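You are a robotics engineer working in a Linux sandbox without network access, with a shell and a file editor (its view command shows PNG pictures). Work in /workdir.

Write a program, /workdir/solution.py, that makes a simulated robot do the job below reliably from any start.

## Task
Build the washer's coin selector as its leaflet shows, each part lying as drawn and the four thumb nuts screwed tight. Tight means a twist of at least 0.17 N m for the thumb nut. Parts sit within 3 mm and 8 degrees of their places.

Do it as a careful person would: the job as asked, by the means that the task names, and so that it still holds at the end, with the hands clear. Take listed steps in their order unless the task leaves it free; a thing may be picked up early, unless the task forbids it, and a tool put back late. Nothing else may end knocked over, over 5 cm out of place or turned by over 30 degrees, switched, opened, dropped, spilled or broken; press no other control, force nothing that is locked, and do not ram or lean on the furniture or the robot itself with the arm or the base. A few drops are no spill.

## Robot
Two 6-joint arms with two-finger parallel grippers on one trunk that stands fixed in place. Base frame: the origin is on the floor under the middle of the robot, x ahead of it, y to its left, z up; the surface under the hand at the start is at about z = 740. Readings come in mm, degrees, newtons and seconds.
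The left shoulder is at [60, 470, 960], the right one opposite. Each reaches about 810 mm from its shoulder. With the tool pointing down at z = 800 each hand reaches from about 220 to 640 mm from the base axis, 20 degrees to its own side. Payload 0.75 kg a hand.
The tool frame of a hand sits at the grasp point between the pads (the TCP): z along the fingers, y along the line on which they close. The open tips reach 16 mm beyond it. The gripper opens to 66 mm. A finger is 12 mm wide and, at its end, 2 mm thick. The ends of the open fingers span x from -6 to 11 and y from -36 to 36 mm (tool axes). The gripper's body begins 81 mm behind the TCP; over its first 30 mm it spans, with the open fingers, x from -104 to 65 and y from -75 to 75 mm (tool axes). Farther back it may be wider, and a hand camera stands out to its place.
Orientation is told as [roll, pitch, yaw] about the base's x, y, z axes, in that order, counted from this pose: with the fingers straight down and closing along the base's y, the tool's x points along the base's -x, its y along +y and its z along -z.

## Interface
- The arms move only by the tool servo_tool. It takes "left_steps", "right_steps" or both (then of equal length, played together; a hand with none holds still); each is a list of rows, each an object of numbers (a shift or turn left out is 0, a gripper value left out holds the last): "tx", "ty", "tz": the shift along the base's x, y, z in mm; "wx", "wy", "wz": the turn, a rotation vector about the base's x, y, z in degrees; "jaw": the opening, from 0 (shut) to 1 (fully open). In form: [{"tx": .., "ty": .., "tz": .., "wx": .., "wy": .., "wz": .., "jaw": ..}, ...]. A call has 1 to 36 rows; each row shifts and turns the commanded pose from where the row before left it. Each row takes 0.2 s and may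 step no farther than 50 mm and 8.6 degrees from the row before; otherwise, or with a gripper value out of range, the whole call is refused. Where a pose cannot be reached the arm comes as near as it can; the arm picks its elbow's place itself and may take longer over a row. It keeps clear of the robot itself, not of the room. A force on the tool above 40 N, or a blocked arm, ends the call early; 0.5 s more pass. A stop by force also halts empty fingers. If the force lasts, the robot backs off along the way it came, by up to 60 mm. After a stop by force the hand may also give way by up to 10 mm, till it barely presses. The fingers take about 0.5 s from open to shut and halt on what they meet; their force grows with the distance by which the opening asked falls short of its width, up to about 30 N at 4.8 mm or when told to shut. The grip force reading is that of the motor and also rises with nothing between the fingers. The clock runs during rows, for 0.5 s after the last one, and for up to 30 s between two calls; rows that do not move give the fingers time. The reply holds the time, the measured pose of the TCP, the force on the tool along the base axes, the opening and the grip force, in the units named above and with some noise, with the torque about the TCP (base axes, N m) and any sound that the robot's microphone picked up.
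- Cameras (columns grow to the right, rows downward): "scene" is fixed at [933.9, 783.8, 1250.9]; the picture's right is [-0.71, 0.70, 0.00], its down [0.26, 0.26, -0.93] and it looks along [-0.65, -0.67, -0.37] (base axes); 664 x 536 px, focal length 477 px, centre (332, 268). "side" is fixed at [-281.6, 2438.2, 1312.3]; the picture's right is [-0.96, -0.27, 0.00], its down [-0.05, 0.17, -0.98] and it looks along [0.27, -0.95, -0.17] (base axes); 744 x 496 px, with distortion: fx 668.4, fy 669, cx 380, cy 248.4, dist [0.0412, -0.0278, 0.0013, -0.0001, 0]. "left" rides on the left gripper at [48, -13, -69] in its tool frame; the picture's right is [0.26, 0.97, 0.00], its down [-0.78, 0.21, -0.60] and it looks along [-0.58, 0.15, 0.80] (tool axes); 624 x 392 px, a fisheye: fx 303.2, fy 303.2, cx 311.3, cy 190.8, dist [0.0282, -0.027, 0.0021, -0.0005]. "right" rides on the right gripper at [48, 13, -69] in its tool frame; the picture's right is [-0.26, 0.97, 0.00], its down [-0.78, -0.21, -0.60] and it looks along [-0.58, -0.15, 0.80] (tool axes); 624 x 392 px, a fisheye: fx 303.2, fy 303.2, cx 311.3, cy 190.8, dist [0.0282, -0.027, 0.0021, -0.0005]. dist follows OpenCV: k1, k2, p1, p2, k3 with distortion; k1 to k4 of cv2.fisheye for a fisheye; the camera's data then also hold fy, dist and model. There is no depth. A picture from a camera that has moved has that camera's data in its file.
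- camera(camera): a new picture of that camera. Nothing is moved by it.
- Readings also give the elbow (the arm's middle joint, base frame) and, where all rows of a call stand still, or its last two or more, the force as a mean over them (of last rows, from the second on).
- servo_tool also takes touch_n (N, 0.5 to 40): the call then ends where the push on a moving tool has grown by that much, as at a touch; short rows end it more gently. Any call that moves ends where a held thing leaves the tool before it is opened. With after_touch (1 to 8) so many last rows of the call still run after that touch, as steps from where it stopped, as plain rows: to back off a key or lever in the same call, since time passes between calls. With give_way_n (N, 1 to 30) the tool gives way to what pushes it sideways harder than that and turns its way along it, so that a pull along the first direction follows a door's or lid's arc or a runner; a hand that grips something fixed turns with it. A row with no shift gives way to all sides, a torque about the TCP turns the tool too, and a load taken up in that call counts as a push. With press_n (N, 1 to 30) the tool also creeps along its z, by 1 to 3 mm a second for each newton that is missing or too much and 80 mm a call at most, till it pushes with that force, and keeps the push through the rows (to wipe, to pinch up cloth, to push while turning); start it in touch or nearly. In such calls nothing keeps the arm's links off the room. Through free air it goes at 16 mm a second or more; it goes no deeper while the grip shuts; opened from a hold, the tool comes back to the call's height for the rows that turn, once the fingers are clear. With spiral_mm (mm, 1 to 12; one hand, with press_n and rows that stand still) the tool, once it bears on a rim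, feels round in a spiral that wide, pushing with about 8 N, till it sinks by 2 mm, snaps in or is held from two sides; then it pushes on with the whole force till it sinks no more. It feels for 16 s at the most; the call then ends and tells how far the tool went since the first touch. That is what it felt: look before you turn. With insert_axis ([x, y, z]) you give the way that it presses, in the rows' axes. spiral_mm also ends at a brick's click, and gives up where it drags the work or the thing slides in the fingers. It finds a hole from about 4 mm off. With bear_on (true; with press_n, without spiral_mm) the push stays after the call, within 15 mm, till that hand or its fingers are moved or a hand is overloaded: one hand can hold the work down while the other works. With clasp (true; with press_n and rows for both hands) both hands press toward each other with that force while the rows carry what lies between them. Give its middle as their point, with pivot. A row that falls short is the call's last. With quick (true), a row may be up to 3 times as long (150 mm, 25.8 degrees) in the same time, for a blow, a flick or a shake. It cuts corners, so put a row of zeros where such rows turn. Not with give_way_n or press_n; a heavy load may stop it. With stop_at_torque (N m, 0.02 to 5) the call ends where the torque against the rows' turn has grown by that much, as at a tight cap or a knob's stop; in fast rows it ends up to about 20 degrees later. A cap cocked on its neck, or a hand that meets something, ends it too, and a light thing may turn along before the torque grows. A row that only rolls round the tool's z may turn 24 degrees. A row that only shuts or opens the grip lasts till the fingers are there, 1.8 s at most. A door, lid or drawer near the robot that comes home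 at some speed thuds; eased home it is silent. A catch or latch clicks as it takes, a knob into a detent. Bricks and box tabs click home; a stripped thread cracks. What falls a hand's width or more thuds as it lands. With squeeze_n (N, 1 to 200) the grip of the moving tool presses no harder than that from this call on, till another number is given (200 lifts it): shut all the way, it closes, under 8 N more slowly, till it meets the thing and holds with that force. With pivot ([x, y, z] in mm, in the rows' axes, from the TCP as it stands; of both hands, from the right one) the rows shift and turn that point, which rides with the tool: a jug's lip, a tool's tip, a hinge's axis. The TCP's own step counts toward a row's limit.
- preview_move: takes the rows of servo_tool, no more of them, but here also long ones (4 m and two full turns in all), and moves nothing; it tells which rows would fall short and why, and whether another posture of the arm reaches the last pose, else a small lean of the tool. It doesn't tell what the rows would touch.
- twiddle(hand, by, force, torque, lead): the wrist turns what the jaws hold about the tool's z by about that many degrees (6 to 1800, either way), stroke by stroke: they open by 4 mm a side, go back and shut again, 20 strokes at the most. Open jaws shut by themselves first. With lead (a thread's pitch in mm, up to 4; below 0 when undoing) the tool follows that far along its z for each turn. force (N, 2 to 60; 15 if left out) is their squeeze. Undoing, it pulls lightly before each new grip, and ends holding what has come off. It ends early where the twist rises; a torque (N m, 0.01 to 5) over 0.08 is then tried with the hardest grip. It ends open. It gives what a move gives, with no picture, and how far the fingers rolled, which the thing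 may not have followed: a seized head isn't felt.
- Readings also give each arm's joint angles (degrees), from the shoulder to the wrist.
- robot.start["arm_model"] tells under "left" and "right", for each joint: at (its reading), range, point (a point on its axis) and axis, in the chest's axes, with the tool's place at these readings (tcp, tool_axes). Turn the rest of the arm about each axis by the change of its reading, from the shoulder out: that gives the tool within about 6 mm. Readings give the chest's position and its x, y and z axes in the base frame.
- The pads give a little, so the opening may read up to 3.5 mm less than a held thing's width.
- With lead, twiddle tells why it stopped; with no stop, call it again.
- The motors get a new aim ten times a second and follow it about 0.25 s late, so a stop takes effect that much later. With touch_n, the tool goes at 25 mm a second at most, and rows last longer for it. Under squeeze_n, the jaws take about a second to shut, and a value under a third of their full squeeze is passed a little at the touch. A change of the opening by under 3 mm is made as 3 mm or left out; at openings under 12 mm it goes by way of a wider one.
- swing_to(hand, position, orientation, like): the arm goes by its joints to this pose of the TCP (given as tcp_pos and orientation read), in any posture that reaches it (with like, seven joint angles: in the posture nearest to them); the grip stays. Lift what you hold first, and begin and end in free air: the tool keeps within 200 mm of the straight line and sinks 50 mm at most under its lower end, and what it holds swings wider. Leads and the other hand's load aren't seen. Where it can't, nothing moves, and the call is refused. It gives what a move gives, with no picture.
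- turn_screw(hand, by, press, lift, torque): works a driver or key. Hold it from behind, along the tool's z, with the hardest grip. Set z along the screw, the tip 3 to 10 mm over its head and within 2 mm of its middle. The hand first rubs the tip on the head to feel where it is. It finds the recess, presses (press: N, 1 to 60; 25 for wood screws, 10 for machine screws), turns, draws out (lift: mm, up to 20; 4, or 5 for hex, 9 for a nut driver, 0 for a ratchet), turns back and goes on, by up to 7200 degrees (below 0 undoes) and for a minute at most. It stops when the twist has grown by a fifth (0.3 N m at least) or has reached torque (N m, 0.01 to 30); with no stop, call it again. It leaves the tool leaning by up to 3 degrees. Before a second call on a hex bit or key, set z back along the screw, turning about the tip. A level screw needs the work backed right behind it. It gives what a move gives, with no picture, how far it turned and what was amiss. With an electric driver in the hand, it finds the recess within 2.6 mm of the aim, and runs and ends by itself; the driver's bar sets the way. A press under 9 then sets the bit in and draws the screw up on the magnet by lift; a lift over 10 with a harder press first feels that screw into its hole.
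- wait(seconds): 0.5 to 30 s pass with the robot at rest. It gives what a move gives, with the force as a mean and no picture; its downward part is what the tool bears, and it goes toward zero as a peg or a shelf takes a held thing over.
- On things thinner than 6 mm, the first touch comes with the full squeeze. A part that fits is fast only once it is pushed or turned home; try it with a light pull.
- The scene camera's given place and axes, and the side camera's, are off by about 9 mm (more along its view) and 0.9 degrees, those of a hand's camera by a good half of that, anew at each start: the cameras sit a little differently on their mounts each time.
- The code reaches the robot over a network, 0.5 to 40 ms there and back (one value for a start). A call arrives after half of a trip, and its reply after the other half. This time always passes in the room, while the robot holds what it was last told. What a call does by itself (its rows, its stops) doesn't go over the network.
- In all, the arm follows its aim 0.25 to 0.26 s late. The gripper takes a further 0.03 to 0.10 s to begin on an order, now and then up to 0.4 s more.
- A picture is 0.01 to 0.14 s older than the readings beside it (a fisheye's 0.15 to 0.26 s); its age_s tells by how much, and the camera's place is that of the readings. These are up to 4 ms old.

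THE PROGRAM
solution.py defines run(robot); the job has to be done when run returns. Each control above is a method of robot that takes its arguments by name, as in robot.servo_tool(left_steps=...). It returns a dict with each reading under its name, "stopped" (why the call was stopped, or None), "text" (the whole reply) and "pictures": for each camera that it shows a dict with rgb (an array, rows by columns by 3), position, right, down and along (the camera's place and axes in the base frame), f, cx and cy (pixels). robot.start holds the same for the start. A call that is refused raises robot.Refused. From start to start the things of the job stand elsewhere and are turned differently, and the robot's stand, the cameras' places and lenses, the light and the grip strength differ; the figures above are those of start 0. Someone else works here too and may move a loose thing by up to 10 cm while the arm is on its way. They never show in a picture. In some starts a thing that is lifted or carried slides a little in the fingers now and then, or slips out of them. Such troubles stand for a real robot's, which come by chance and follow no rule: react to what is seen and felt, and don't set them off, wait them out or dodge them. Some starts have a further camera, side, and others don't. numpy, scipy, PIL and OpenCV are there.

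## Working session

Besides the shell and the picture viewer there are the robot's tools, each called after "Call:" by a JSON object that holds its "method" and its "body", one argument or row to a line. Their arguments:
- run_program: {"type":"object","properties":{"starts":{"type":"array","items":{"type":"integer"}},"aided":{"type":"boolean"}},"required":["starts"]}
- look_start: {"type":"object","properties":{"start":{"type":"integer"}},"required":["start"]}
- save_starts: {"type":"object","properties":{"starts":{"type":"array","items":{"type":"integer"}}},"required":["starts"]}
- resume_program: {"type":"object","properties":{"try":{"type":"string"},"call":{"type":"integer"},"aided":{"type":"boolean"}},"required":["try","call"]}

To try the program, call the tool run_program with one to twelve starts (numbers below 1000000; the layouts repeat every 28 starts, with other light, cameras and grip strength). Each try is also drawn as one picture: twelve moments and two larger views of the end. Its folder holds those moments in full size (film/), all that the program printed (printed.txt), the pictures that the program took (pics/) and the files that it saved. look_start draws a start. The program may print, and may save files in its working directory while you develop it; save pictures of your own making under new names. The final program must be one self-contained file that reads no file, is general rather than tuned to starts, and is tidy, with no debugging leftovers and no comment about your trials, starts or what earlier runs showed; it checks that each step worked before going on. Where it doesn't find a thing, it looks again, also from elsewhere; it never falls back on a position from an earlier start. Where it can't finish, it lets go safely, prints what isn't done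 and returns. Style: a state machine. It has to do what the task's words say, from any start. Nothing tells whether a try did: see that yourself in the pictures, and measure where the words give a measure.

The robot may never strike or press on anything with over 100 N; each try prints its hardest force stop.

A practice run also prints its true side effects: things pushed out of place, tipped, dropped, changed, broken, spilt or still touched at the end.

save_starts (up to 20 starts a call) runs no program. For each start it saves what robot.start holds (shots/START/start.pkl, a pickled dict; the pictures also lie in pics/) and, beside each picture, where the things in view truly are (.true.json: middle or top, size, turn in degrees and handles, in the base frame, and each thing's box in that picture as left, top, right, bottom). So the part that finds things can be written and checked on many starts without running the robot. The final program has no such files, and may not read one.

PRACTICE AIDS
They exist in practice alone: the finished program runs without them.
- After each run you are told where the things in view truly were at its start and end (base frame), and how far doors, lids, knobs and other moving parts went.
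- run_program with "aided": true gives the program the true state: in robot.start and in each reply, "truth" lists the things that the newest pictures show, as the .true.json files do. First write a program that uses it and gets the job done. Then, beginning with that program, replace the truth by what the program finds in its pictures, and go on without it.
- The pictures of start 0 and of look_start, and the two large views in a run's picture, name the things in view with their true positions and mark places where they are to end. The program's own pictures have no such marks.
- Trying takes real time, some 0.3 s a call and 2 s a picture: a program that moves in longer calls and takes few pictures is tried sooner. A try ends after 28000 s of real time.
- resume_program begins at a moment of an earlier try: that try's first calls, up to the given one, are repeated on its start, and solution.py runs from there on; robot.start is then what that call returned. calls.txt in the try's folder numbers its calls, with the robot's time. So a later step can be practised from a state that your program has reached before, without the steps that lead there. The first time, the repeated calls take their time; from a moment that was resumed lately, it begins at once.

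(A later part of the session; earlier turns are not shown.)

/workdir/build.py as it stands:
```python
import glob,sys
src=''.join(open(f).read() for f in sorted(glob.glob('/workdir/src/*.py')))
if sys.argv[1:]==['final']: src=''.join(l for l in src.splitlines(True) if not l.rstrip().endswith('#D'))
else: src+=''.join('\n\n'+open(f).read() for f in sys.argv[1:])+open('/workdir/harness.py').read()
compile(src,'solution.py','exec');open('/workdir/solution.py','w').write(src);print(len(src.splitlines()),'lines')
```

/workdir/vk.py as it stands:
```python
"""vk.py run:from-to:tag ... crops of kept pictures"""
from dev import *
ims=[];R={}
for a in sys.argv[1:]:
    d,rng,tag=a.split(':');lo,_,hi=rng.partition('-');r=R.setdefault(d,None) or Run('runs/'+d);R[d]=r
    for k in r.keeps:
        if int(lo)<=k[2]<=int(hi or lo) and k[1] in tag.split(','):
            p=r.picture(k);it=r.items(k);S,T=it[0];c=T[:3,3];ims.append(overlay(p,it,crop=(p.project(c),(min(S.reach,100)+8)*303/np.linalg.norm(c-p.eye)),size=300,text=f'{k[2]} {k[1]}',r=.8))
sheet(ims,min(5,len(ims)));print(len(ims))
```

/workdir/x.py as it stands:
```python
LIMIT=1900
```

```bash
cd /workdir && awk -F'[][]' '$2>=222 && $2<=300' runs/036_start34/notes.txt | cut -c1-170 | grep -v "sight" | head -90; python3 vk.py 036_start34:236-275:load
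```

```text
[222] == choose magnet right
[222]   plan magnet right cost 9.14 seat leans 35.00 35.04 width 16 [360.91   2.29 758.  ]
[222] == approach magnet right
[224]   seen 0.70 [ 0.86  0.19  0.   -2.34 -1.15 -0.19]
[224] == line_up magnet right
[228]   down [ 0.02 -0.18  0.24 -0.77  0.35  0.  ] trim [-0.09  0.04 -0.07  0.01  0.08  0.21]
[228]   near 0.81 0.72 [ 3.48  0.46 -0.15 -0.36  0.52 -0.24]
[229] == grasp magnet right
[230]   near 0.79 0.69 [ 3.45  0.65 -0.38 -0.21  1.75 -0.62]
[230]   dipped 0.59 [ 0.51 -0.08 -0.03 -0.55 -0.7   0.36]
[231]   grip 14.60 of 16 21.90 [-0.23 -0.02  0.06  0.47 -0.91 -0.7 ]
[233]   load 0.89 0.77 [-0.39  3.13  0.31  1.3  -0.24 -1.59] [ 5.77 -0.24 12.65]
[233] == carry magnet right
[235]   load 0.87 0.73 [-0.23  0.19  0.18  0.07 -0.03 -0.06] [ 5.84 -0.27 12.59]
[235] == insert magnet right
[238]   down [-0.07  0.29 -0.27 -0.97 -0.88 -2.56] trim [-0.01 -0.1  -0.12 -0.03 -0.1  -0.26]
[238]   load 0.72 0.55 [-0.96 -0.01  0.62  0.6  -0.1  -0.96] [ 6.37 -0.34 11.68]
[241]   down [ 0.38 -0.54  0.2  -0.9  -0.51 -2.91] trim [-0.02 -0.13 -0.35  0.    0.05 -0.21]
[241]   load 0.62 0.19 [-0.39  0.44  0.26  0.21 -0.04 -0.29] [ 5.98 -0.28 12.36]
[244]   down [ 0.11  0.11 -0.21  1.06  0.61  2.18] trim [ 0.   -0.27  0.17 -0.18 -0.26 -0.11]
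[244]   load 0.77 0.61 [-0.42  0.11  0.3   0.15 -0.02 -0.23] [ 5.92 -0.26 12.42]
[247]   down [ 0.05 -0.44  0.15 -0.27  0.94  1.4 ] trim [-0.07 -0.22  0.18  0.01 -0.27 -0.15]
[247]   load 0.77 0.53 [-0.36  0.26  0.24  0.17 -0.02 -0.24] [ 5.93 -0.26 12.41]
[250]   down [ 0.02 -0.01  0.06 -0.74 -0.32 -2.79] trim [-0.08 -0.23 -0.13  0.12 -0.   -0.31]
[250]   load 0.62 0.39 [ 0.06  1.66 -0.25  0.22  0.21  0.19] [ 5.99 -0.03 12.84]
[252]   load 0.61 0.19 [-0.19  0.35  0.1   0.17 -0.04 -0.3 ] [ 5.94 -0.28 12.35]
[252] ! peck 1 False [-0.24 -0.29  3.11] depth 0.89 of 2.20 tilt 0.23
[254]   load 0.63 0.21 [-0.25  0.36  0.23  0.25 -0.07 -0.41] [ 6.02 -0.31 12.24]
[254] ! peck 1 False [0.34 0.2  2.7 ] depth 1.30 of 2.20 tilt 0.21
[255] == insert magnet right
[258]   down [-1.11  1.12 -0.04  0.87 -0.54  2.21] trim [-0.05 -0.11 -0.15  0.14 -0.06 -0.26]
[258]   load 0.77 0.62 [-0.21  0.09  0.15  0.07 -0.03 -0.11] [ 5.84 -0.27 12.54]
[261]   down [ 0.05  0.24 -0.11 -0.8   0.47 -0.3 ] trim [-0.08 -0.07 -0.23  0.09 -0.03 -0.39]
[261]   load 0.77 0.42 [-0.29  0.23  0.2   0.08 -0.02 -0.08] [ 5.85 -0.26 12.57]
[264]   down [-0.06  0.17 -0.02  0.01  0.06 -0.74] trim [-0.07 -0.14 -0.15  0.03 -0.04 -0.37]
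[264]   load 0.80 0.56 [-0.43  0.2   0.33  0.12 -0.03 -0.16] [ 5.89 -0.27 12.49]
[266]   load 0.61 0.19 [-0.3   0.12  0.21  0.2  -0.09 -0.42] [ 5.97 -0.33 12.23]
[266] ! peck 2 False [ 0.02 -0.24  2.77] depth 1.23 of 2.20 tilt 0.11
[268]   load 0.63 0.21 [-0.07  1.16  0.03 -0.09  0.17  0.57] [ 5.68 -0.07 13.22]
[268] ! peck 2 False [1.86 1.24 2.17] depth 1.83 of 2.20 tilt 0.69
[269] == insert magnet right
[272]   down [ 0.08 -0.11 -0.03 -0.22  0.37 -0.22] trim [-0.1  -0.15 -0.19  0.12  0.02 -0.5 ]
[272]   load 0.81 0.52 [-0.21  0.45  0.11  0.07 -0.02 -0.08] [ 5.83 -0.26 12.57]
[275]   down [-0.17  0.37  0.16  0.45  0.11  0.94] trim [-0.05 -0.04 -0.32  0.01  0.18 -0.37]
[275]   load 0.82 0.66 [-0.28  0.17  0.2   0.08 -0.02 -0.13] [ 5.85 -0.26 12.52]
[278]   down [-0.21 -0.19 -0.01  0.41  0.55  0.99] trim [-0.1  -0.2   0.08  0.13 -0.09 -0.33]
[278]   load 0.73 0.53 [-0.26  0.22  0.18  0.13 -0.03 -0.2 ] [ 5.9  -0.27 12.45]
[281]   down [-0.17  0.08 -0.06  0.11 -0.17  0.37] trim [-0.11 -0.2   0.13  0.18 -0.17 -0.35]
[281]   load 0.77 0.52 [-0.39  0.19  0.27  0.12 -0.02 -0.19] [ 5.89 -0.26 12.46]
[283]   load 0.64 0.21 [-0.1   0.37  0.11 -0.05  0.03  0.1 ] [ 5.71 -0.21 12.75]
[283] ! peck 3 False [0.88 0.16 2.49] depth 1.51 of 2.20 tilt 0.34
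[284]    >> servo_tool the right tool went since the first touch: [-1.7, -0.2, -0.2]
[285]   load 0.66 0.20 [ 0.3  -0.41 -0.2   0.04 -0.2  -0.48] [ 5.81 -0.44 12.17]
[285] ! peck 3 False [-0.01  0.18  2.86] depth 1.14 of 2.20 tilt 4.34
[287] == insert magnet right
[290]   down [ 0.24  0.15 -0.02 -1.07 -0.5  -1.01] trim [-0.09 -0.06 -0.2   0.01 -0.05 -0.35]
[290]   load 0.81 0.62 [-0.28  0.17  0.19  0.07 -0.03 -0.14] [ 5.84 -0.27 12.51]
[293]   down [ 0.03 -0.37  0.01 -0.22 -0.17 -0.02] trim [-0.13  0.01 -0.38  0.25  0.02 -0.51]
[293]   load 0.77 0.54 [-0.22  0.16  0.17  0.04 -0.01 -0.07] [ 5.81 -0.25 12.58]
[295]   load 0.68 0.46 [ 0.2   1.23 -0.07  0.88 -0.23 -1.44] [ 6.65 -0.47 11.21]
[295] ! peck 4 False [ 0.3  -0.72  2.86] depth 1.14 of 2.20 tilt 0.94
[297]   load 0.62 0.24 [-0.16  0.37  0.1   0.58 -0.1  -0.97] [ 6.35 -0.34 11.68]
[297] ! peck 4 False [ 0.92 -0.46  2.67] depth 1.33 of 2.20 tilt 0.27
[298] == insert magnet right
14
```

```bash
cd /workdir && cat src/d_arm.py
```

```text
# ------------------------------------------------------------------------------------------------ the arms

UPPER_ARM, FOREARM, HAND = 305.94, 300.0, 199.7
HAND_TO_TOOL = np.array([[0, 0, 1], [0, 1, 0], [-1, 0, 0]], float)


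def hinge(axis, radians):
    c, s = np.cos(radians), np.sin(radians)
    i, j = (axis + 1) % 3, (axis + 2) % 3
    R = np.zeros(np.shape(radians) + (3, 3))
    R[..., axis, axis], R[..., i, i], R[..., j, j], R[..., j, i], R[..., i, j] = 1, c, c, s, -s
    return R


def forward(shoulder, joints):
    """The tool's pose and the step that it makes per degree of each joint.

    The joints are: the arm's heading, the upper arm's dip below level, the elbow's bend, and the wrist's roll,
    pitch and second roll."""
    R, point, axes, points = np.eye(3), np.array(shoulder, float), [], []
    for axis, turn, length in zip((2, 1, 1, 0, 1, 0), np.radians(joints), (0, UPPER_ARM, FOREARM, 0, HAND, 0)):
        axes.append(R[:, axis])
        points.append(point)
        R = R @ hinge(axis, turn)
        point = point + length * R[:, 0]
    axes = np.array(axes)
    return pose(R @ HAND_TO_TOOL, point), np.c_[axes, np.radians(np.cross(axes, point - np.array(points)))].T


def backward(shoulder, T):
    """The joints for one pose or a stack of poses. Out of reach, the elbow's bend is zero."""
    wrist = T[..., :3, 3] - HAND * T[..., :3, 2] - shoulder
    x, y, z = np.moveaxis(wrist, -1, 0)
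    bend = np.arccos(np.clip((x * x + y * y + z * z - UPPER_ARM ** 2 - FOREARM ** 2) / (2 * UPPER_ARM * FOREARM), -1, 1))
    dip = -np.arctan2(z, np.hypot(x, y)) - np.arctan2(FOREARM * np.sin(bend), UPPER_ARM + FOREARM * np.cos(bend))
    swing = np.arctan2(y, x)
    N = hinge(1, -dip - bend) @ hinge(2, -swing) @ T[..., :3, :3] @ HAND_TO_TOOL.T
    return np.degrees(np.stack([swing, dip, bend, np.arctan2(N[..., 1, 0], -N[..., 2, 0]),
                                np.arccos(np.clip(N[..., 0, 0], -1, 1)), np.arctan2(N[..., 0, 1], N[..., 0, 2])], -1))


def reading_pose(reply, side):
    turn = Rotation.from_euler("xyz", reply[side + "_orientation"], degrees=True).as_matrix()
    return pose(turn @ TOOL_DOWN, reply[side + "_tcp_pos"])


def camera_pose(data):
    return pose(Rotation.from_matrix(np.array([data["right"], data["down"], data["along"]]).T).as_matrix(), data["position"])


def usual_lead(joints, ways):
    """By how much the command leads joints that last ran the given ways (1, -1, or 0 for neither)."""
    reach = (UPPER_ARM * np.cos(np.radians(joints[1])) + FOREARM * np.cos(np.radians(joints[1] + joints[2]))) / 540
    return np.array([0, -1.15 * reach, -0.38, 0, 0, 0]) + ways * np.array([0.15, 0.83 * reach, 0.2, 0.12, 0.12, 0.12])


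class Slipped(Exception):
    """The part has left the fingers."""


class Hindered(Exception):
    """A move that should have been free was stopped."""


class HandPicture(Picture):
    """A picture together with the posture in which the arm took it. `others` are its blockers beside the fingers."""

    def __init__(self, arm, data, joints, opening, others=()):
        super().__init__(data, None)
        self.arm, self.joints, self.opening = arm, joints, opening
        self.locate(others)

    def locate(self, others=()):
        """Places the picture by the arm's latest calibration, and returns it."""
        self.tool = self.arm.pose_at(self.joints)
        self.camera, self.blockers = self.tool @ self.arm.mount, [(fingers(round(self.opening)), self.tool, 1.0), *others]
        return self


class Arm:
    """One arm with its gripper and camera. Poses are those of the true fingers, as far as they are calibrated.

    The joints sag, and stick until their command leads them far enough. So the command is kept track of, and exact
    moves end with each joint running the same way every time, which makes its lead repeat."""

    ROWS = 36
    SETTLING_TIME = 0.5
    ROW_KEYS = ("wx", "wy", "wz", "tx", "ty", "tz")
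    TIPS = 18 * EZ
    DEAD_BAND = np.array([0.3, 2.2, 1.1, 0.2, 0.6, 0.2])
    NEWTON_METRES_PER_DEGREE = 2.7

    def __init__(self, robot, side):
        self.robot, self.side = robot, side
        self.sign = 1 if side == "left" else -1
        self.shoulder = np.array([60.0, 470.0 * self.sign, 960.0])
        self.offsets, self.flange = np.zeros(6), np.eye(4)
        self.given_mount = inverse(reading_pose(robot.start, side)) @ camera_pose(robot.start["pictures"][side])
        self.mount = self.given_mount
        self.command, self.ways = None, np.zeros(6)
        self.trim, self.trimmed_at = None, np.zeros(6)
        self.load = None
        self.take_in(robot.start)

    def take_in(self, reply):
        self.reply = reply
        self.joints = backward(self.shoulder, reading_pose(reply, self.side))
        self.opening = float(reply[self.side + "_grip_width"])
        if self.load and self.opening < self.load.grip.width - 5:
            self.command = None
            raise Slipped

    def call(self, control, **arguments):
        try:
            self.take_in(control(**arguments))
        except self.robot.Refused as refusal:
            raise Hindered(str(refusal)) from None

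    def pose_at(self, joints):
        return forward(self.shoulder, joints + self.offsets)[0] @ self.flange

    def joints_for(self, T):
        return backward(self.shoulder, T @ inverse(self.flange)) - self.offsets

    @property
    def tool(self):
        return self.pose_at(self.joints)

    def miss(self, T, across=1.0):
        """How far the fingertips are from their place. An error in height counts less, and one along the line on which
        they close counts by the factor `across`."""
        step = lever(self.tool[:3, :3] @ self.TIPS) @ step_between(self.tool, T)
        step[3:] -= (1 - across) * T[:3, 1] * (T[:3, 1] @ step[3:])
        return float(np.linalg.norm(step * [0.08, 0.08, 0.4, 1, 1, 0.35]))

    def look(self, blockers=()):
        time.sleep(self.SETTLING_TIME)
        data = self.robot.camera(camera=self.side)["pictures"][self.side]
        self.joints = backward(self.shoulder, camera_pose(data) @ inverse(self.given_mount))
        return HandPicture(self, data, self.joints, self.opening, blockers)

    def swing(self, aim):
        """Sets the command to these joint values, which must be near the present ones."""
        T, self.command = forward(self.shoulder, aim)[0], None
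        angles = Rotation.from_matrix(T[:3, :3] @ TOOL_DOWN).as_euler("xyz", degrees=True)
        self.call(self.robot.swing_to, hand=self.side, position=T[:3, 3].tolist(), orientation=angles.tolist(),
                  like=list(self.reply[self.side + "_joint angles"]))
        self.command = None if self.reply["stopped"] else T

    def relax(self):
        """Sets the command to where it just holds the arm up."""
        self.ways = np.zeros(6)
        self.swing(self.joints + usual_lead(self.joints, self.ways))

    def rows_through(self, aims, step_mm=49.0):
        """The rows that take the command through these joint values."""
        if self.command is None:
            self.relax()
        rows, last = [], self.command
        for aim in aims:
            T = forward(self.shoulder, aim)[0]
            step = step_between(last, T)
            only_rolls = np.linalg.norm(np.r_[np.cross(step[:3], T[:3, 2]), step[3:]]) < 0.01
            count = int(max(np.linalg.norm(step[:3]) / (23.5 if only_rolls else 8.5), np.linalg.norm(step[3:]) / step_mm)) + 1
            rows += [dict(zip(self.ROW_KEYS, (step / count).tolist())) for _ in range(count)]
            last = T
        return rows

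    def play(self, rows, **options):
        """Plays rows, in as many calls as they need. Returns why they were stopped, or None."""
        command, self.command = self.command, None
        for first in range(0, len(rows), self.ROWS):
            self.call(self.robot.servo_tool, **{self.side + "_steps": rows[first:first + self.ROWS]}, **options)
            if self.reply["stopped"]:
                return self.reply["stopped"]
        if command is not None and "press_n" not in options:
            for row in rows:
                command = nudged(command, np.array([row.get(key, 0.0) for key in self.ROW_KEYS]))
            self.command = command
        return None

    def line(self, T, step_mm=15.0, start=None):
        """The joint path of a straight move to T."""
        start = self.tool if start is None else start
        step = step_between(start, T)
        count = int(max(np.linalg.norm(step[:3]) / 8, np.linalg.norm(step[3:]) / step_mm)) + 1
        return [self.joints_for(nudged(start, step * (k + 1) / count)) for k in range(count)]

    def aloft(self, T):
        """T, raised if need be until the gripper and its load pass over all that lies on the mat."""
        points = np.r_[GRIPPER_CORNERS, self.load.corners] if self.load else GRIPPER_CORNERS
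        return shifted(T, EZ * max(0.0, CLEAR_HEIGHT - carry(T, points)[:, 2].min()))

    def route(self, stops):
        """The joint path that rises, goes by the joints from stop to stop, and comes straight down on the last."""
        start, end = self.tool, stops[-1]
        stops = [self.aloft(T) for T in (start, *stops)]
        path = self.line(stops[0], 20.0) if stops[0][2, 3] > start[2, 3] + 1 else []
        for A, B in zip(stops, stops[1:]):
            a, b = self.joints_for(A), self.joints_for(B)
            span = np.abs(b - a)
            count = int(max(span[:3].max() / 4.2, span[3:].max() / 7.5, np.linalg.norm(B[:3, 3] - A[:3, 3]) / 40)) + 1
            path += [self.joints_for(self.aloft(self.pose_at(a + (b - a) * (k + 1) / count))) for k in range(count)]
        return path + (self.line(end, 15.0, stops[-1]) if stops[-1][2, 3] > end[2, 3] + 1 else [])

    def rows_along(self, path):
        """The rows that make the joints follow a path."""
        aims, last, ways = [], self.joints, self.ways
        for joints in path:
            moves = np.abs(joints - last) > 0.05
            ways, last = np.where(moves, np.sign(joints - last), ways), np.where(moves, joints, last)
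            aims.append(joints + usual_lead(joints, ways))
        rows, self.ways = self.rows_through(aims), ways
        return rows

    def follow(self, path, opening=None, at_end=False):
        """Moves through free air along a joint path, and changes the opening on the way or at the end."""
        rows = self.rows_along(path) + [{}]
        if opening is not None:
            rows[-at_end]["jaw"] = opening / FULL_OPENING
        if self.play(rows):
            raise Hindered(self.reply["stopped"])

    def screw(self, start, centre, turns, torque):
        """From the tool's pose `start`, goes through these clockwise turns about the upright through centre.

        Returns the turn reached; it ends early where that takes the torque."""
        path = [self.joints_for(turned(start, -EZ * turn, centre)) for turn in turns]
        self.play(self.rows_along(path), stop_at_torque=torque)
        return (heading(start[:, 1]) - heading(self.tool[:, 1]) + 20) % 360 - 20

    @property
    def twist(self):
        """The torque with which the fingers turn something clockwise about the upright, by the wrist's last motor."""
        axis = reading_pose(self.reply, self.side)[:3, 2]
        return float(axis @ self.reply[self.side + "_wrist_torque"] / axis[2])

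    def travel(self, *stops, opening=None):
        if np.abs(self.joints_for(stops[-1]) - self.trimmed_at).max() > 12:
            self.trim = None
        self.follow(self.route(stops), opening)

    def rise(self, mm):
        self.follow(self.line(shifted(self.tool, mm * EZ), 8.0))

    def goal_for(self, T):
        """The joints for an exact move to T. Close to the last one, the elbow keeps its bend and the tool tips a little
        instead, since a nearly straight elbow has to travel far for a small change."""
        goal, axis, tips = self.joints_for(T), unit(np.cross(EZ, T[:3, 3] - self.shoulder)), carry(T, self.TIPS)
        tip = 0.1 * (self.trimmed_at[2] - goal[2]) / (self.joints_for(turned(T, 0.1 * axis, tips))[2] - goal[2] + 1e-9)
        return self.joints_for(turned(T, tip * axis, tips)) if self.trim is not None and abs(tip) < 2.0 else goal

    def come_down(self, T, blockers=()):
        """Comes down on T from a little above and takes a picture there. The miss trims the next command."""
        goal = self.goal_for(T)
        fall = (self.joints_for(T) - self.joints_for(shifted(T, 5 * EZ))) * [1, 1, 0, 1, 1, 1]
        self.ways = np.where(fall < -0.05, -1, 1)
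        trim, gain = (np.zeros(6), 0.9) if self.trim is None else (self.trim, 0.6)
        aim = goal + usual_lead(goal, self.ways) + trim
        self.swing(aim - self.ways * (np.maximum(np.abs(fall), 0.25) + self.DEAD_BAND))
        time.sleep(self.SETTLING_TIME)
        self.swing(aim)
        picture = self.look(blockers)
        if not self.reply["stopped"]:
            trim = np.clip(trim + gain * (goal - self.joints), -0.9, 0.9)
        self.trim, self.trimmed_at = trim, goal
        note("  down", (lever(18 * T[:3, 2]) @ step_between(T, self.tool)), "trim", self.trim)  #D
        return picture

    def dip(self, T):
        """Goes on down to T after come_down, just as exactly."""
        goal = self.goal_for(T)
        self.swing(goal + usual_lead(goal, self.ways) + self.trim)

    def lower(self, T, push):
        """Goes on down to T slowly after come_down, and then pushes for a moment with so many newtons."""
        goal = self.goal_for(T)
        aim = goal + (usual_lead(goal, self.ways) + self.trim) * [0, 1, 1, 1, 1, 1]
        torques = -push * np.degrees(forward(self.shoulder, goal)[1][5]) / 1000
        pushing = aim + torques / self.NEWTON_METRES_PER_DEGREE
        self.play(self.rows_through([aim, pushing, pushing, aim], 2.5))

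    def feel_for_hole(self):
        down = reading_pose(self.reply, self.side)[:3, :3] @ self.tool[:3, :3].T @ -EZ
        self.play([{}] * 3, press_n=5, spiral_mm=2.5, insert_axis=down.tolist())

    def set_opening(self, opening):
        self.play([{"jaw": float(np.clip(opening / FULL_OPENING, 0, 1))}])

    def shut(self):
        """Shuts the fingers until they press."""
        for _ in range(3):
            self.set_opening(0)
            if self.reply[self.side + "_finger_force"] > 12:
                break
```

View /workdir/pics/m1.png

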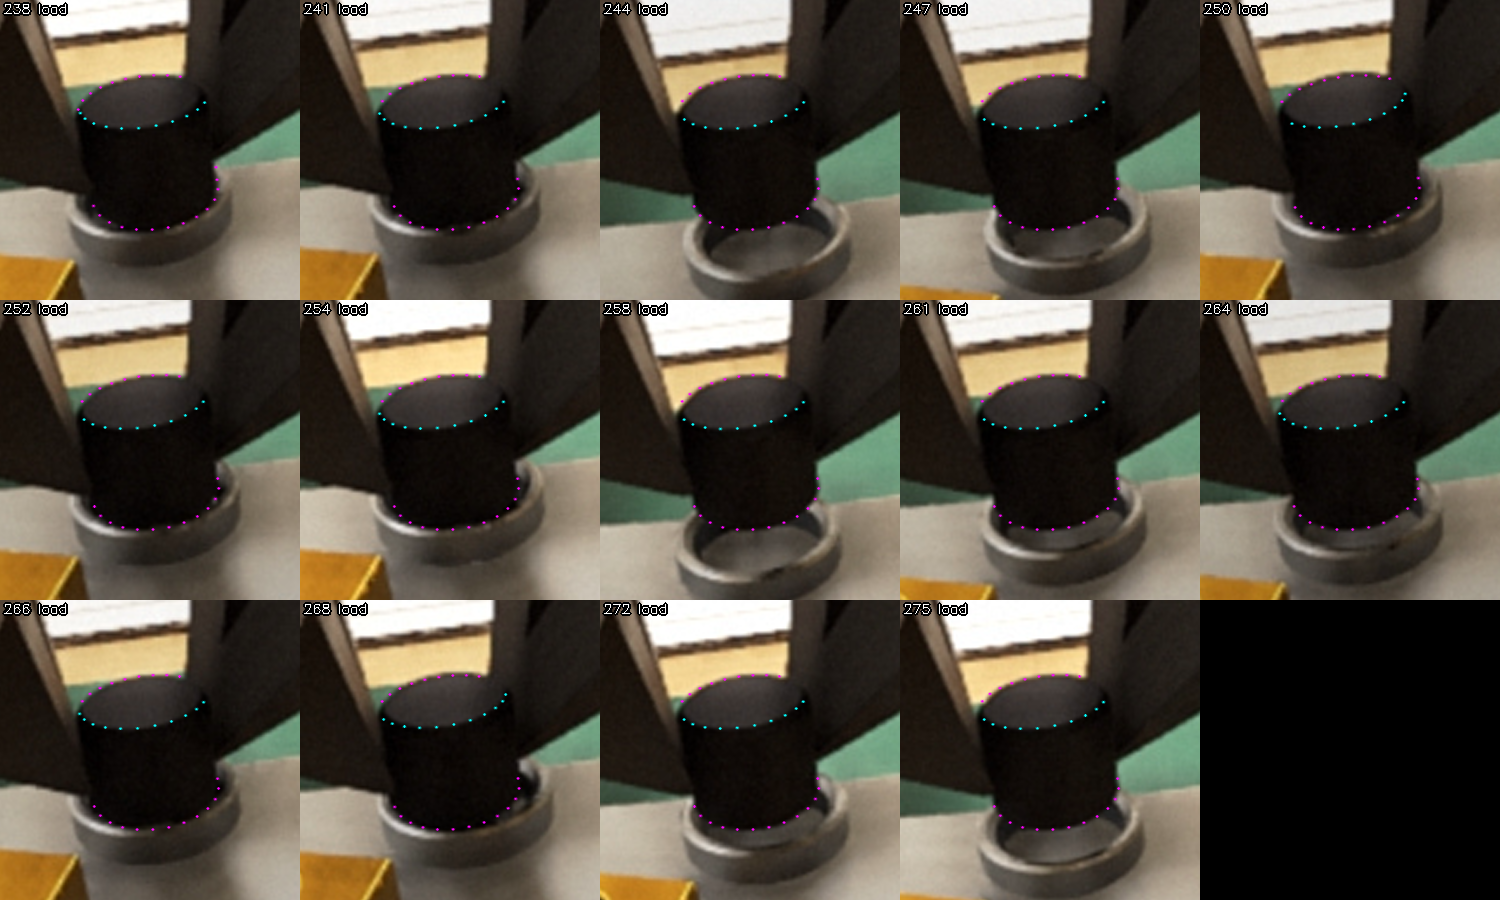

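```bash
cd /workdir && awk -F'[][]' '$2>=298 && $2<=603' runs/036_start34/notes.txt | grep -A1 -B1 "peck\|plan\|grip" | grep -v "down\|==\|^--\|near\|dipped" | cut -c1-130 | awk '{ if ($2=="load") printf "%s %s | %s %s %s %s\n",$1,$3,$(NF-3),$(NF-2),$(NF-1),$NF; else print}' | tail -80; python3 vk.py 036_start34:555-596:load
```

```text
[309]   sight 0.66 177 [ 0.    0.11  0.02 -0.06  0.15  0.04]
[309] ! peck 5 False [-0.85  0.49  3.55] depth 0.45 of 2.20 tilt 0.90
[311] 0.70 | [ 5.8 -0.22 12.52]
[311]   sight 0.66 173 [0.01 0.09 0.07 0.05 0.07 0.05]
[311] ! peck 5 False [0.48 0.17 2.59] depth 1.41 of 2.20 tilt 0.12
[326]   sight 0.66 176 [ 0.04  0.02  0.01 -0.03  0.09  0.1 ]
[326] ! peck 6 False [0.96 0.85 2.47] depth 1.53 of 2.20 tilt 0.27
[327]    >> servo_tool right hand out of reach, approached as far as the arm can: row 3 (row 3: joint 2 at its end (1 is at the sh
[328]   sight 0.63 151 [-0.05 -0.08 -0.13 -0.49 -0.02  0.26]
[328] ! peck 6 False [-0.33 -0.42  2.84] depth 1.16 of 2.20 tilt 4.27
[347]   sight 0.64 183 [ 0.05  0.01 -0.07 -0.31 -0.04  0.15]
[347] ! peck 7 False [ 1.24 -0.29  2.78] depth 1.22 of 2.20 tilt 1.13
[349] 0.66 | [ 5.38 -0.23 12.73]
[349]   sight 0.63 189 [ 0.06  0.04 -0.04 -0.18  0.01  0.11]
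[349] ! peck 7 False [2.23 0.21 2.59] depth 1.41 of 2.20 tilt 1.11
[367]   sight 0.66 172 [ 0.    0.04 -0.08 -0.06 -0.02  0.16]
[367] ! peck 8 False [-0.15 -0.43  2.9 ] depth 1.10 of 2.20 tilt 0.40
[369] 0.56 | [ 5.61 -0.32 12.31]
[369]   sight 0.67 176 [ 0.01  0.12 -0.02 -0.06  0.05  0.09]
[369] ! peck 8 False [-0.15 -0.34  2.9 ] depth 1.10 of 2.20 tilt 0.68
[377]   plan magnet right cost 11.17 seat leans 35.00 34.97 width 16 [362.3    2.27 758.  ]
[386]   grip 14.60 of 16 22.00 [-0.21 -0.19  0.03  0.73 -0.   -0.3 ]
[388] 0.67 | [ 1. -0.14 12.24]
[396]   plan magnet right cost 11.17 seat leans 35.00 34.97 width 16 [362.09   1.68 758.  ]
[405]   grip 14.60 of 16 21.60 [-0.16 -0.12  0.1   0.46 -0.03  0.06]
[407] 0.64 | [ 1.96 -0.06 13.12]
[426]   sight 0.71 176 [-0.05  0.17 -0.05  0.11  0.32 -0.02]
[426] ! peck 1 False [0.47 0.97 3.33] depth 0.67 of 2.20 tilt 4.55
[433]   plan magnet right cost 11.18 seat leans 35.00 34.96 width 16 [360.93   1.48 758.  ]
[442]   grip 14.60 of 16 22.30 [ 0.07  0.05  0.33 -0.12  1.45  0.03]
[444] 0.63 | [ 2.55 0.01 13.74]
[459]   sight 0.76 257 [-0.07  0.02 -0.    0.28  0.3  -0.  ]
[459] ! peck 1 False [-1.98  3.46  3.28] depth 0.72 of 2.20 tilt 1.01
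[461] 0.76 | [ 3.01 -0.13 13.22]
[461]   sight 0.77 256 [-0.1  -0.01 -0.07  0.07  0.33 -0.28]
[461] ! peck 1 False [-1.8   3.62  3.1 ] depth 0.90 of 2.20 tilt 0.95
[467]   sight 0.74 266 [-0.02  0.04 -0.02 -0.07  0.17 -0.15]
[467] ! peck 2 False [1.49 0.23 2.82] depth 1.18 of 2.20 tilt 1.67
[469] 0.75 | [ 3.12 -0.18 12.88]
[469]   sight 0.76 259 [-0.13 -0.04 -0.1  -0.11  0.   -0.05]
[469] ! peck 2 False [1.79 0.62 3.13] depth 0.87 of 2.20 tilt 0.32
[484]   sight 0.74 266 [-0.05  0.02 -0.05  0.02  0.48 -0.11]
[484] ! peck 3 False [1.15 0.37 3.25] depth 0.75 of 2.20 tilt 0.77
[485]    >> servo_tool the right tool went since the first touch: [-1.0, -1.8, -0.4]
[486]   sight 0.76 254 [-0.07  0.03 -0.07 -0.22 -0.08  0.04]
[486] ! peck 3 False [ 0.33 -1.7   4.42] depth -0.42 of 2.20 tilt 7.22
[510]   sight 0.77 250 [-0.07 -0.02 -0.08  0.12 -0.01 -0.01]
[510] ! peck 5 False [-0.9   4.54  4.66] depth -0.66 of 2.20 tilt 4.25
[512] 0.74 | [ 3.85 -0.09 11.78]
[512]   sight 0.77 246 [-0.06  0.01 -0.02  0.04 -0.01 -0.02]
[512] ! peck 5 False [-0.48  4.73  4.68] depth -0.68 of 2.20 tilt 4.68
[525]   plan magnet right cost 11.20 seat leans 35.00 34.94 width 16 [361.47   1.59 758.  ]
[534]   grip 14.40 of 16 21.30 [-0.21 -0.11  0.13  0.62 -0.32  0.23]
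[536] 0.60 | 0.85] [-0.46 0.05 14.96]
[576]   sight 0.73 171 [-0.07  0.25 -0.02  0.31  0.43 -0.35]
[576] ! peck 5 False [0.36 2.65 2.88] depth 1.12 of 2.20 tilt 3.46
[578] 0.68 | 0.13] [-0.29 -0.1 15.09]
[578]   sight 0.74 173 [-0.02  0.19  0.06  0.27  0.6  -0.11]
[578] ! peck 5 False [0.8  1.35 1.92] depth 2.08 of 2.20 tilt 4.13
[596]   sight 0.73 173 [-0.01  0.19  0.07  0.58  0.28 -0.34]
[596] ! peck 6 True [ 0.47  0.51 -0.31] depth 4.31 of 2.20 tilt 2.27
[598]   sight 0.74 169 [ 0.02  0.2   0.1   0.47  0.54 -0.34]
[598] ! peck 6 True [ 0.43  0.38 -0.05] depth 4.05 of 1.50 tilt 2.12
[603]   plan wedge right cost 3.59 seat leans 15.00 15.28 width 22.90 [ 343.27 -127.56  758.26]
15
```

View /workdir/pics/m1.png

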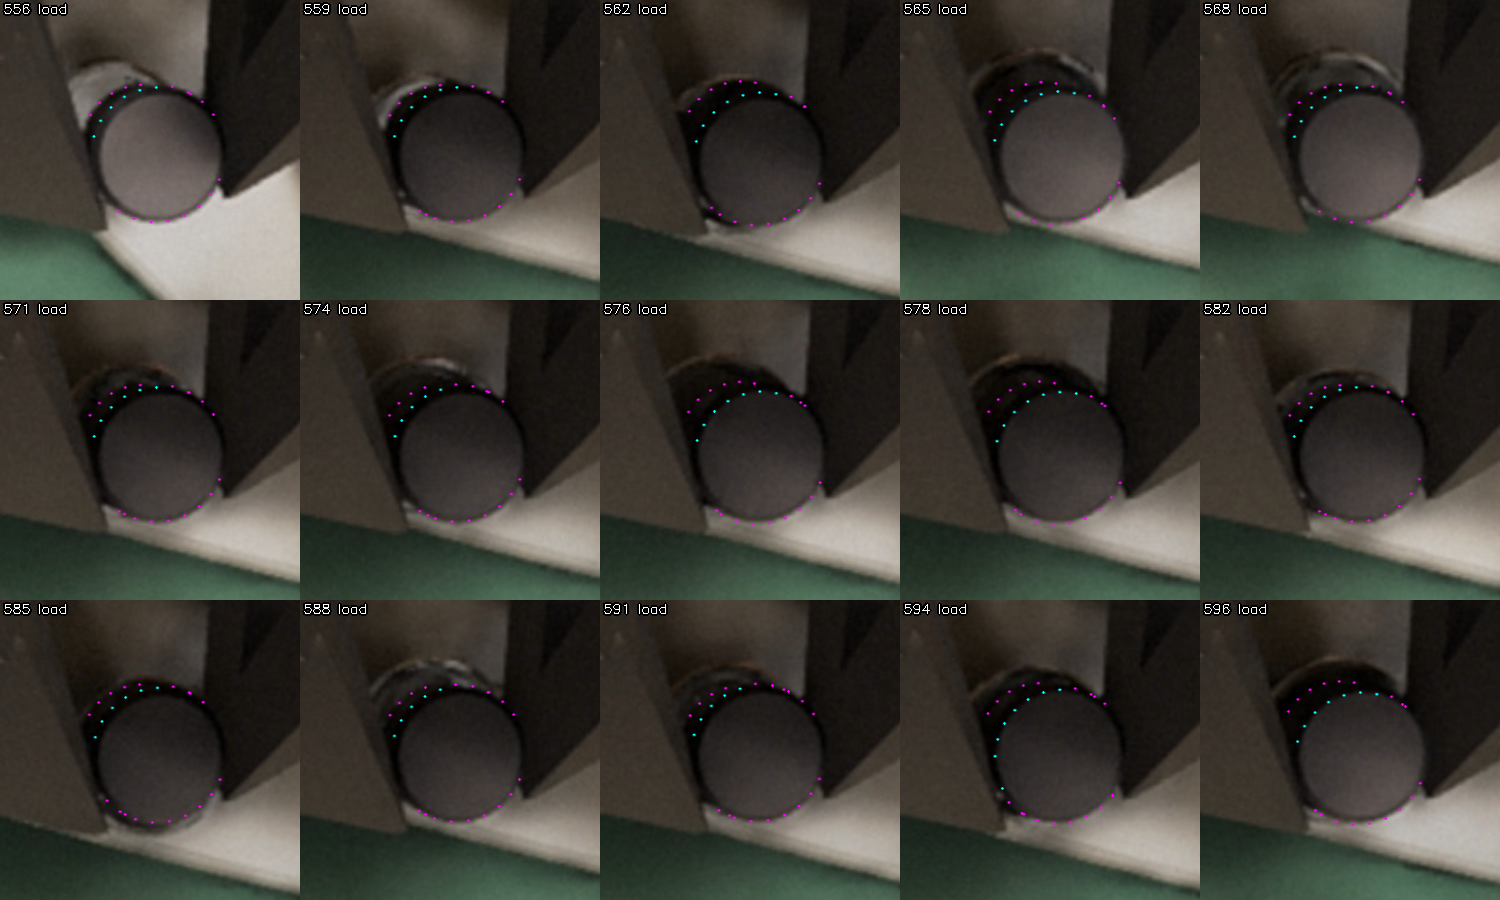

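```bash
cd /workdir && grep "nip \|twists\|INSPECT nut\|stroke " runs/036_start37/notes.txt | cut -c1-190; for s in 53 54 28 29 31 32 33 34 35 36 38; do echo -n "$s: "; grep "! nip" runs/036_start$s/notes.txt | awk '{printf "%s ",$NF}'; echo; done
```

```text
[710] ! stroke left 288 0.09
[789] ! nip -0.03 friction 0.06 max 0.33
[789]   twists [ 0.13 -0.01  0.13  0.09  0.21  0.33  0.29] 23.40
[803] ! nip -0.03 friction 0.06 max 0.37
[803]   twists [0.16 0.01 0.09 0.11 0.15 0.25 0.33 0.37] 23.40
[842] ! stroke left 160 12.02
[967] ! nip -0.26 friction -0.00 max 0.44
[967]   twists [0.2  0.14 0.12 0.06 0.13 0.23 0.33 0.44] 23.40
[980] ! nip -0.26 friction -0.00 max 0.29
[980]   twists [0.21 0.15 0.12 0.06 0.05 0.27 0.29] 23.40
[1016] ! stroke right 288 0.07
[1105] ! nip -0.05 friction 0.05 max 0.28
[1105]   twists [0.05 0.11 0.05 0.1  0.15 0.24 0.26 0.28] 23.40
[1120] ! nip -0.05 friction 0.05 max 0.33
[1120]   twists [0.16 0.18 0.17 0.1  0.04 0.08 0.19 0.25 0.33] 23.40
[1159] ! stroke right 112 35.11
[1341] ! nip -0.03 friction -0.04 max 0.33
[1341]   twists [0.23 0.22 0.09 0.18 0.29 0.33] 23.40
[1358] ! nip -0.03 friction -0.04 max 0.40
[1358]   twists [0.11 0.14 0.09 0.04 0.11 0.18 0.35 0.4 ] 23.40
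[1370]   INSPECT nut 0.65 [ 0.54  1.67  0.24 -0.4   0.07 -0.34]
[1370]   INSPECT nut 0.81 [ 1.5   0.76 -0.6   0.02  0.09 -0.24]
[1370]   INSPECT nut 0.77 [ 0.22 -0.04 -0.63 -0.1  -0.36 -0.21]
[1370]   INSPECT nut 0.78 [ 1.29  0.15  0.11 -0.04 -0.12 -0.15]
53: 0.39 0.41 0.37 0.29 0.35 0.29 0.40 0.34 
54: 0.36 0.39 0.28 0.33 0.31 0.35 0.24 0.29 
28: 0.31 0.34 0.30 0.37 0.31 0.37 0.43 0.45 
29: 0.28 0.30 0.36 0.35 0.35 0.31 0.31 0.35 
31: 0.36 0.35 0.43 0.42 0.31 0.30 0.41 0.35 
32: 0.37 0.33 0.32 0.35 0.31 0.35 0.34 0.36 
33: 0.30 0.31 0.36 0.41 0.32 0.35 0.33 0.27 
34: 0.38 0.27 0.32 0.30 0.29 0.28 0.27 0.31 
35: 0.30 0.31 0.36 0.33 0.27 0.29 0.31 0.32 
36: 0.28 0.33 0.26 0.29 0.31 0.29 0.31 0.30 
38: 0.29 0.33 0.34 0.30 0.34 0.30 0.32 0.38 
```

```bash
cd /workdir && python3 dg.py 036_start53 036_start54 036_start28 036_start29 036_start31 036_start32 036_start33 036_start36 036_start38 | sed -E 's/\[[0-9]+! (nip|stroke)[^]]*\] ?//g; s/TURN_NU/T/g'
```

```text
036_start53 (1382) SURVEY |71 roller R15/15 C.88 |96 shortr R10/10 C.85 |136 longra L35/35 SLID C.82 |169 anvil R5/5 C.83 |208 magnet R24/25 seen0.48 P0(xy1.9,t2) P2(xy0.7,t2) P2(xy0.6,t2) P2(xy0.7,t2) p2(xy0.4,t2)x2 C.57 |253 wedge R10/10 SET_DOW |272 wedge R10/10 C.82 |306 switch R0/0 |308 switch R0/0 C.85 |342 lever R>0/0 SET_DOW |360 lever L0/0 C.74 |398 cradle L15/14 C.86 |426 spacer R1/0 s0.5 C.65 |458 spacer L0/0 C.77 |493 spacer L15/15 SLID SET_DOW |541 spacer R10/10 C.71 |575 spacer L41/40 P4(xy0.3,t0) P4(xy1.2,t0) P4(xy0.7,t1) P4(xy1.1,t1) P4(xy0.9,t1) P4(xy0.4,t0) p5(xy1.9,t1) s0.5 p37(xy2.5,t1) C.74 INSPECT |658 cover L25/25 C.59 |690 nut L15/15 P2(xy3.0,t1) P2(xy3.2,t0) P4(xy1.0,t0) p11(xy0.3,t0)x2 C.61 Tx17 TQ |897 nut L30/30 SLID C.69 Tx8 TQ |1033 nut L30/30 SLID C.74 Tx8 TQ |1171 nut L>2/2 SET_DOW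 |1190 nut R10/10 C.80 Tx16 TQ INSPECT FINISH 

036_start54 (1321) SURVEY |71 roller R25/25 P2(xy0.6,t0) P2(xy0.4,t1) p5(xy0.2,t1) p10(xy1.3,t1) C.76 |113 shortr R15/15 C.90 |145 longra R>20/8 SET_DOW |163 longra L10/10 C.91 |202 anvil R15/15 C.82 |235 magnet R35/35 SET_DOW |253 magnet L20/20 C.70 |294 wedge L15/15 C.83 |331 switch R10/10 C.82 |366 lever R>0/0 SET_DOW |387 lever L0/0 C.75 |422 cradle R>1/0 SET_DOW |441 cradle L0/0 C.85 |473 spacer L0/0 s0.5 C.64 |501 spacer L15/15 s0.5 C.66 |542 spacer L4/5 C.66 |573 spacer L42/41 seen0.39 SEARCH |581 spacer L41/39 seen0.49 s0.4 C.64 INSPECT |627 cover L10/10 s0.5x4 C.61 |659 nut L0/0 P2(xy1.7,t2) C.76(z5.2,xy0.8,a5) Tx8 TQ |782 nut R0/0 C.77 Tx8 TQ |916 nut L5/5 C.72 Tx8 TQ |1061 nut R20/20 C.83 Tx20 TQ INSPECT FINISH 

036_start28 (1287) SURVEY SEARCH |75 roller R5/5 C.85 |106 shortr R0/0 seen0.07 SEARCH |114 shortr R0/0 C.90 |139 longra R>17/19 SET_DOW |157 longra R20/20 C.81 |191 anvil R0/0 C.70 |229 magnet R15/15 C.53(z-0.9,xy1.0,a14) C.61 |265 wedge R0/0 C.77 |290 switch R0/0 C.86 |324 lever R30/30 C.72 |361 cradle R10/10 C.81 |392 spacer R0/0 s0.5 C.75 |429 spacer L0/0 s0.5 C.71 |461 spacer R5/5 C.63 |499 spacer L19/20 SLID s0.5 C.73 INSPECT |549 cover L35/35 P3(xy1.0,t0) C.67(z18.0,xy2.0,a1) C.66(z17.9,xy2.0,a1) C.63(z18.0,xy2.0,a1) [593! not home] INSPECT |602 cover R10/9 C.58 |639 nut L>5/5 |642 nut L>14/5 |644 nut L0/0 C.80 Tx8 TQ |780 nut R4/5 C.80(z4.6,xy1.6,a2) Tx13 TQ |934 nut R15/15 C.84 Tx8 TQ |1056 nut L19/20 C.85 Tx21 TQ INSPECT FINISH 

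036_start29 (1216) SURVEY SEARCHx2 |79 roller R5/5 C.65 |107 shortr R1/0 seen0.39 SEARCH |115 shortr R0/0 C.68 |143 longra R20/20 C.84 |174 anvil R>32/20 |177 anvil R20/20 C.65 |204 magnet R14/15 C.64 |241 wedge L30/29 C.80 |278 switch R0/0 C.77 |304 lever R25/25 C.73 |335 cradle R>20/10 SET_DOW |353 cradle R>30/48 SET_DOW |371 cradle R10/10 C.80 |404 spacer L0/0 C.67 |436 spacer R0/0 C.68 |468 spacer R15/15 C.67 |502 spacer L19/19 s0.5 C.61 INSPECT |543 cover L30/29 C.63 |578 nut R0/0 C.78 Tx8 TQ |696 nut L5/4 P3(xy0.8,t2) C.88(z4.5,xy1.0,a2) Tx8 TQ |831 nut L>18/14 |833 nut L20/20 SLID P3(xy1.2,t1) C.90 Tx21 |1086 nut R20/20 C.61 Tx8 TQ INSPECT Inut.63(z0.0,xy0.1,a4) FINISH 

036_start31 (1294) SURVEY SEARCHx2 |79 roller R5/6 C.83 |116 shortr R>25/40 SET_DOW |134 shortr R0/0 C.85 |162 longra R20/20 C.86 |194 anvil R0/0 C.80 |219 magnet R15/15 C.56(z1.2,xy1.0,a14) C.61 |258 wedge R0/0 C.80 |286 switch R0/0 C.82 |317 lever R>0/0 SET_DOW |335 lever L10/10 C.78 |367 cradle R>25/38 SET_DOW |389 cradle R10/10 C.81 |423 spacer L0/0 SLID C.74 |465 spacer R5/5 SLID C.70 |498 spacer L19/20 C.67 |539 spacer R30/30 P1(xy2.1,t0) s0.4 C.67 INSPECT |589 cover L35/35 C.50 |621 nut L0/0 seen0.06 SEARCH |629 nut L0/1 SLID C.79 Tx8 TQ |763 nut R5/5 P2(xy1.1,t2) C.71 Tx13 TQ |935 nut L20/20 C.82 Tx20 TQ |1161 nut L39/40 C.61 Tx8 TQ INSPECT FINISH 

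036_start32 (1378) SURVEY SEARCH |75 roller R35/35 C.74 |103 shortr R30/30 C.90 |137 longra L36/35 [151 servo_tool stopped in row 4 (left hand): the held thing left the tool; t] SLIPPED [151! slipped] SEARCH |159 longra L>40/59 SET_DOW [171 servo_tool stopped in row 11 (left hand): the held thing left the tool; ] SLIPPED [171! slipped] SEARCH |179 longra L25/25 C.86 |214 anvil R30/30 C.92 |246 magnet L10/9 C.72 |285 wedge L0/0 C.84 |319 switch R>35/23 SET_DOW |339 switch L0/0 C.79 |368 lever R>0/0 SET_DOW |390 lever L0/0 C.78 |422 cradle L0/0 C.87 |453 spacer L0/0 C.79 |481 spacer L>35/41 SET_DOW |502 spacer L0/0 P1(xy2.1,t1) C.75 |541 spacer L5/5 P4(xy1.0,t0) C.66 |571 spacer L24/25 s0.5 C.66(z-0.8,xy1.3,a1) INSPECT |611 cover L1/0 C.63 |649 nut L0/0 P3(xy0.3,t0) C.83 Tx8 TQ |771 nut L0/0 C.83 Tx8 TQ |895 nut L5/5 C.82 Tx13 TQ |1051 nut L>12/19 |1053 nut L19/23 SLID P3(xy1.0,t1) P3(xy1.4,t1) p4(xy1.4,t2) p13(xy1.5,t2) C.67 Tx27 TQ INSPECT FINISH 

036_start33 (1345) SURVEY |71 roller R25/25 C.81 |100 shortr R20/20 C.88 |137 longra R>0/0 SET_DOW |155 longra L15/15 C.91 |193 anvil R15/15 C.81 |229 magnet R35/35 P2(xy0.9,t3) P2(xy1.1,t1) p2(xy0.5,t4) p2(xy1.4,t1) C.65 |267 wedge L0/0 P0(xy1.1,t2) C.87 |307 switch R10/10 C.74 |339 lever R>16/14 SET_DOW |357 lever L0/0 C.76 |392 cradle R>30/16 SLID SET_DOW |412 cradle L0/0 seen0.07 SEARCH |422 cradle L10/10 C.80 |463 spacer L0/0 C.68 |496 spacer L4/5 C.65 |527 spacer R5/5 C.71 |558 spacer R20/20 P4(xy0.8,t1) C.75 INSPECT |604 cover L10/10 C.60 |639 nut L0/0 C.78 Tx8 TQ |769 nut L5/5 C.70 Tx13 TQ |924 nut L15/15 SLID C.73 Tx8 TQ |1070 nut L35/35 s0.5x4 P2(xy3.4,t2) P4(xy1.7,t0) P4(xy1.7,t1) p10(xy2.7,t1) p12(xy1.7,t2) C.57 Tx20 TQ INSPECT FINISH 

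036_start36 (1364) SURVEY |71 roller R24/24 C.83 |102 shortr R20/20 C.92 |130 longra L29/24 C.85 |165 anvil R15/15 C.81 |200 magnet R36/35 SLID s0.4 C.69 |231 wedge L0/0 C.80 |260 switch R10/10 C.70 |295 lever R>5/5 SET_DOW |313 lever L0/0 C.75 |342 cradle R>0/0 SET_DOW |361 cradle L0/0 C.75 |399 spacer L>35/39 SET_DOW |417 spacer L0/0 C.68 |451 spacer L15/15 P3(xy0.8,t0) s0.4 C.75(z-0.9,xy1.3,a2) |484 spacer L5/5 C.65(z0.2,xy0.5,a5) |515 spacer R20/20 C.69 INSPECT |557 cover L5/5 P2(xy0.8,t1) P2(xy1.1,t0) P2(xy0.8,t1) P2(xy1.6,t1) P2(xy2.4,t1) P2(xy2.5,t2) P2(xy0.5,t1)x2 P2(xy1.8,t1) P3(xy1.7,t1) P2(xy2.4,t0) P2(xy2.4,t1) P2(xy3.4,t3) p12(xy4.1,t2) SLID p23(xy3.0,t2) C.59 |684 nut L0/0 C.78 Tx8 TQ |802 nut L4/4 C.58 Tx8 TQ |966 nut L15/15 s0.5x2 s0.4x3 s0.5 SLID p13(xy1.8,t8) C.72 Tx8 TQ |1116 nut R20/20 C.81 Tx24 TQ INSPECT FINISH 

036_start38 (1278) SURVEY |71 roller R5/5 C.87 |105 shortr R0/0 C.88 |139 longra R28/25 C.88 |174 anvil R0/1 C.77 |211 magnet R19/20 C.72 |247 wedge R0/0 C.86 |275 switch R0/0 P0(xy0.6,t0) P0(xy0.5,t1) p7(xy1.2,t1) p10(xy1.0,t1) C.90 |317 lever R30/30 C.78 |354 cradle R10/10 C.80 |386 spacer L0/0 P3(xy0.5,t0) C.73 |423 spacer L>0/0 SET_DOW |442 spacer R0/0 C.75 |473 spacer L40/40 C.75 |502 spacer L>30/18 SLID SET_DOW |520 spacer R5/5 SLID C.66 INSPECT |570 cover L35/35 C.62(z-0.7,xy1.3,a0) |608 nut L0/0 P2(xy0.4,t0) C.74 Tx8 TQ |741 nut R0/0 C.81 Tx8 TQ |866 nut R5/5 C.60 Tx14 TQ |1044 nut L20/20 C.86 Tx20 TQ INSPECT Icove.71(z-0.3,xy1.3,a0) FINISH 
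```

```bash
cd /workdir && echo LIMIT=2600 > x.py && python3 mock.py 0.05 7 2>&1 | tail -3 && python3 build.py x.py && grep -c truth solution.py && grep -n truth solution.py | cut -c1-150
```

```text
The coin selector is built.
7 783 40 Counter({'choose': 43, 'approach': 30, 'line_up': 29, 'grasp': 26, 'carry': 26, 'check': 23, 'insert': 21, 'put_home': 19, 'peck': 10, 'nip_up': 8, 'nip': 8, 'give_up_hold': 7, 'give': 7, 'start_nut': 5, 'stroke': 5, 'turn_nut': 5, 'set_down': 4, 'slid?': 4, 'inspect': 2, 'doubt_nut': 1, 'doubt': 1, 'finish': 1})
2576 lines
1
2533:    def __init__(self, robot): self._r = robot; self.start = robot.start; self.Refused = robot.Refused; self.truth = {}
```

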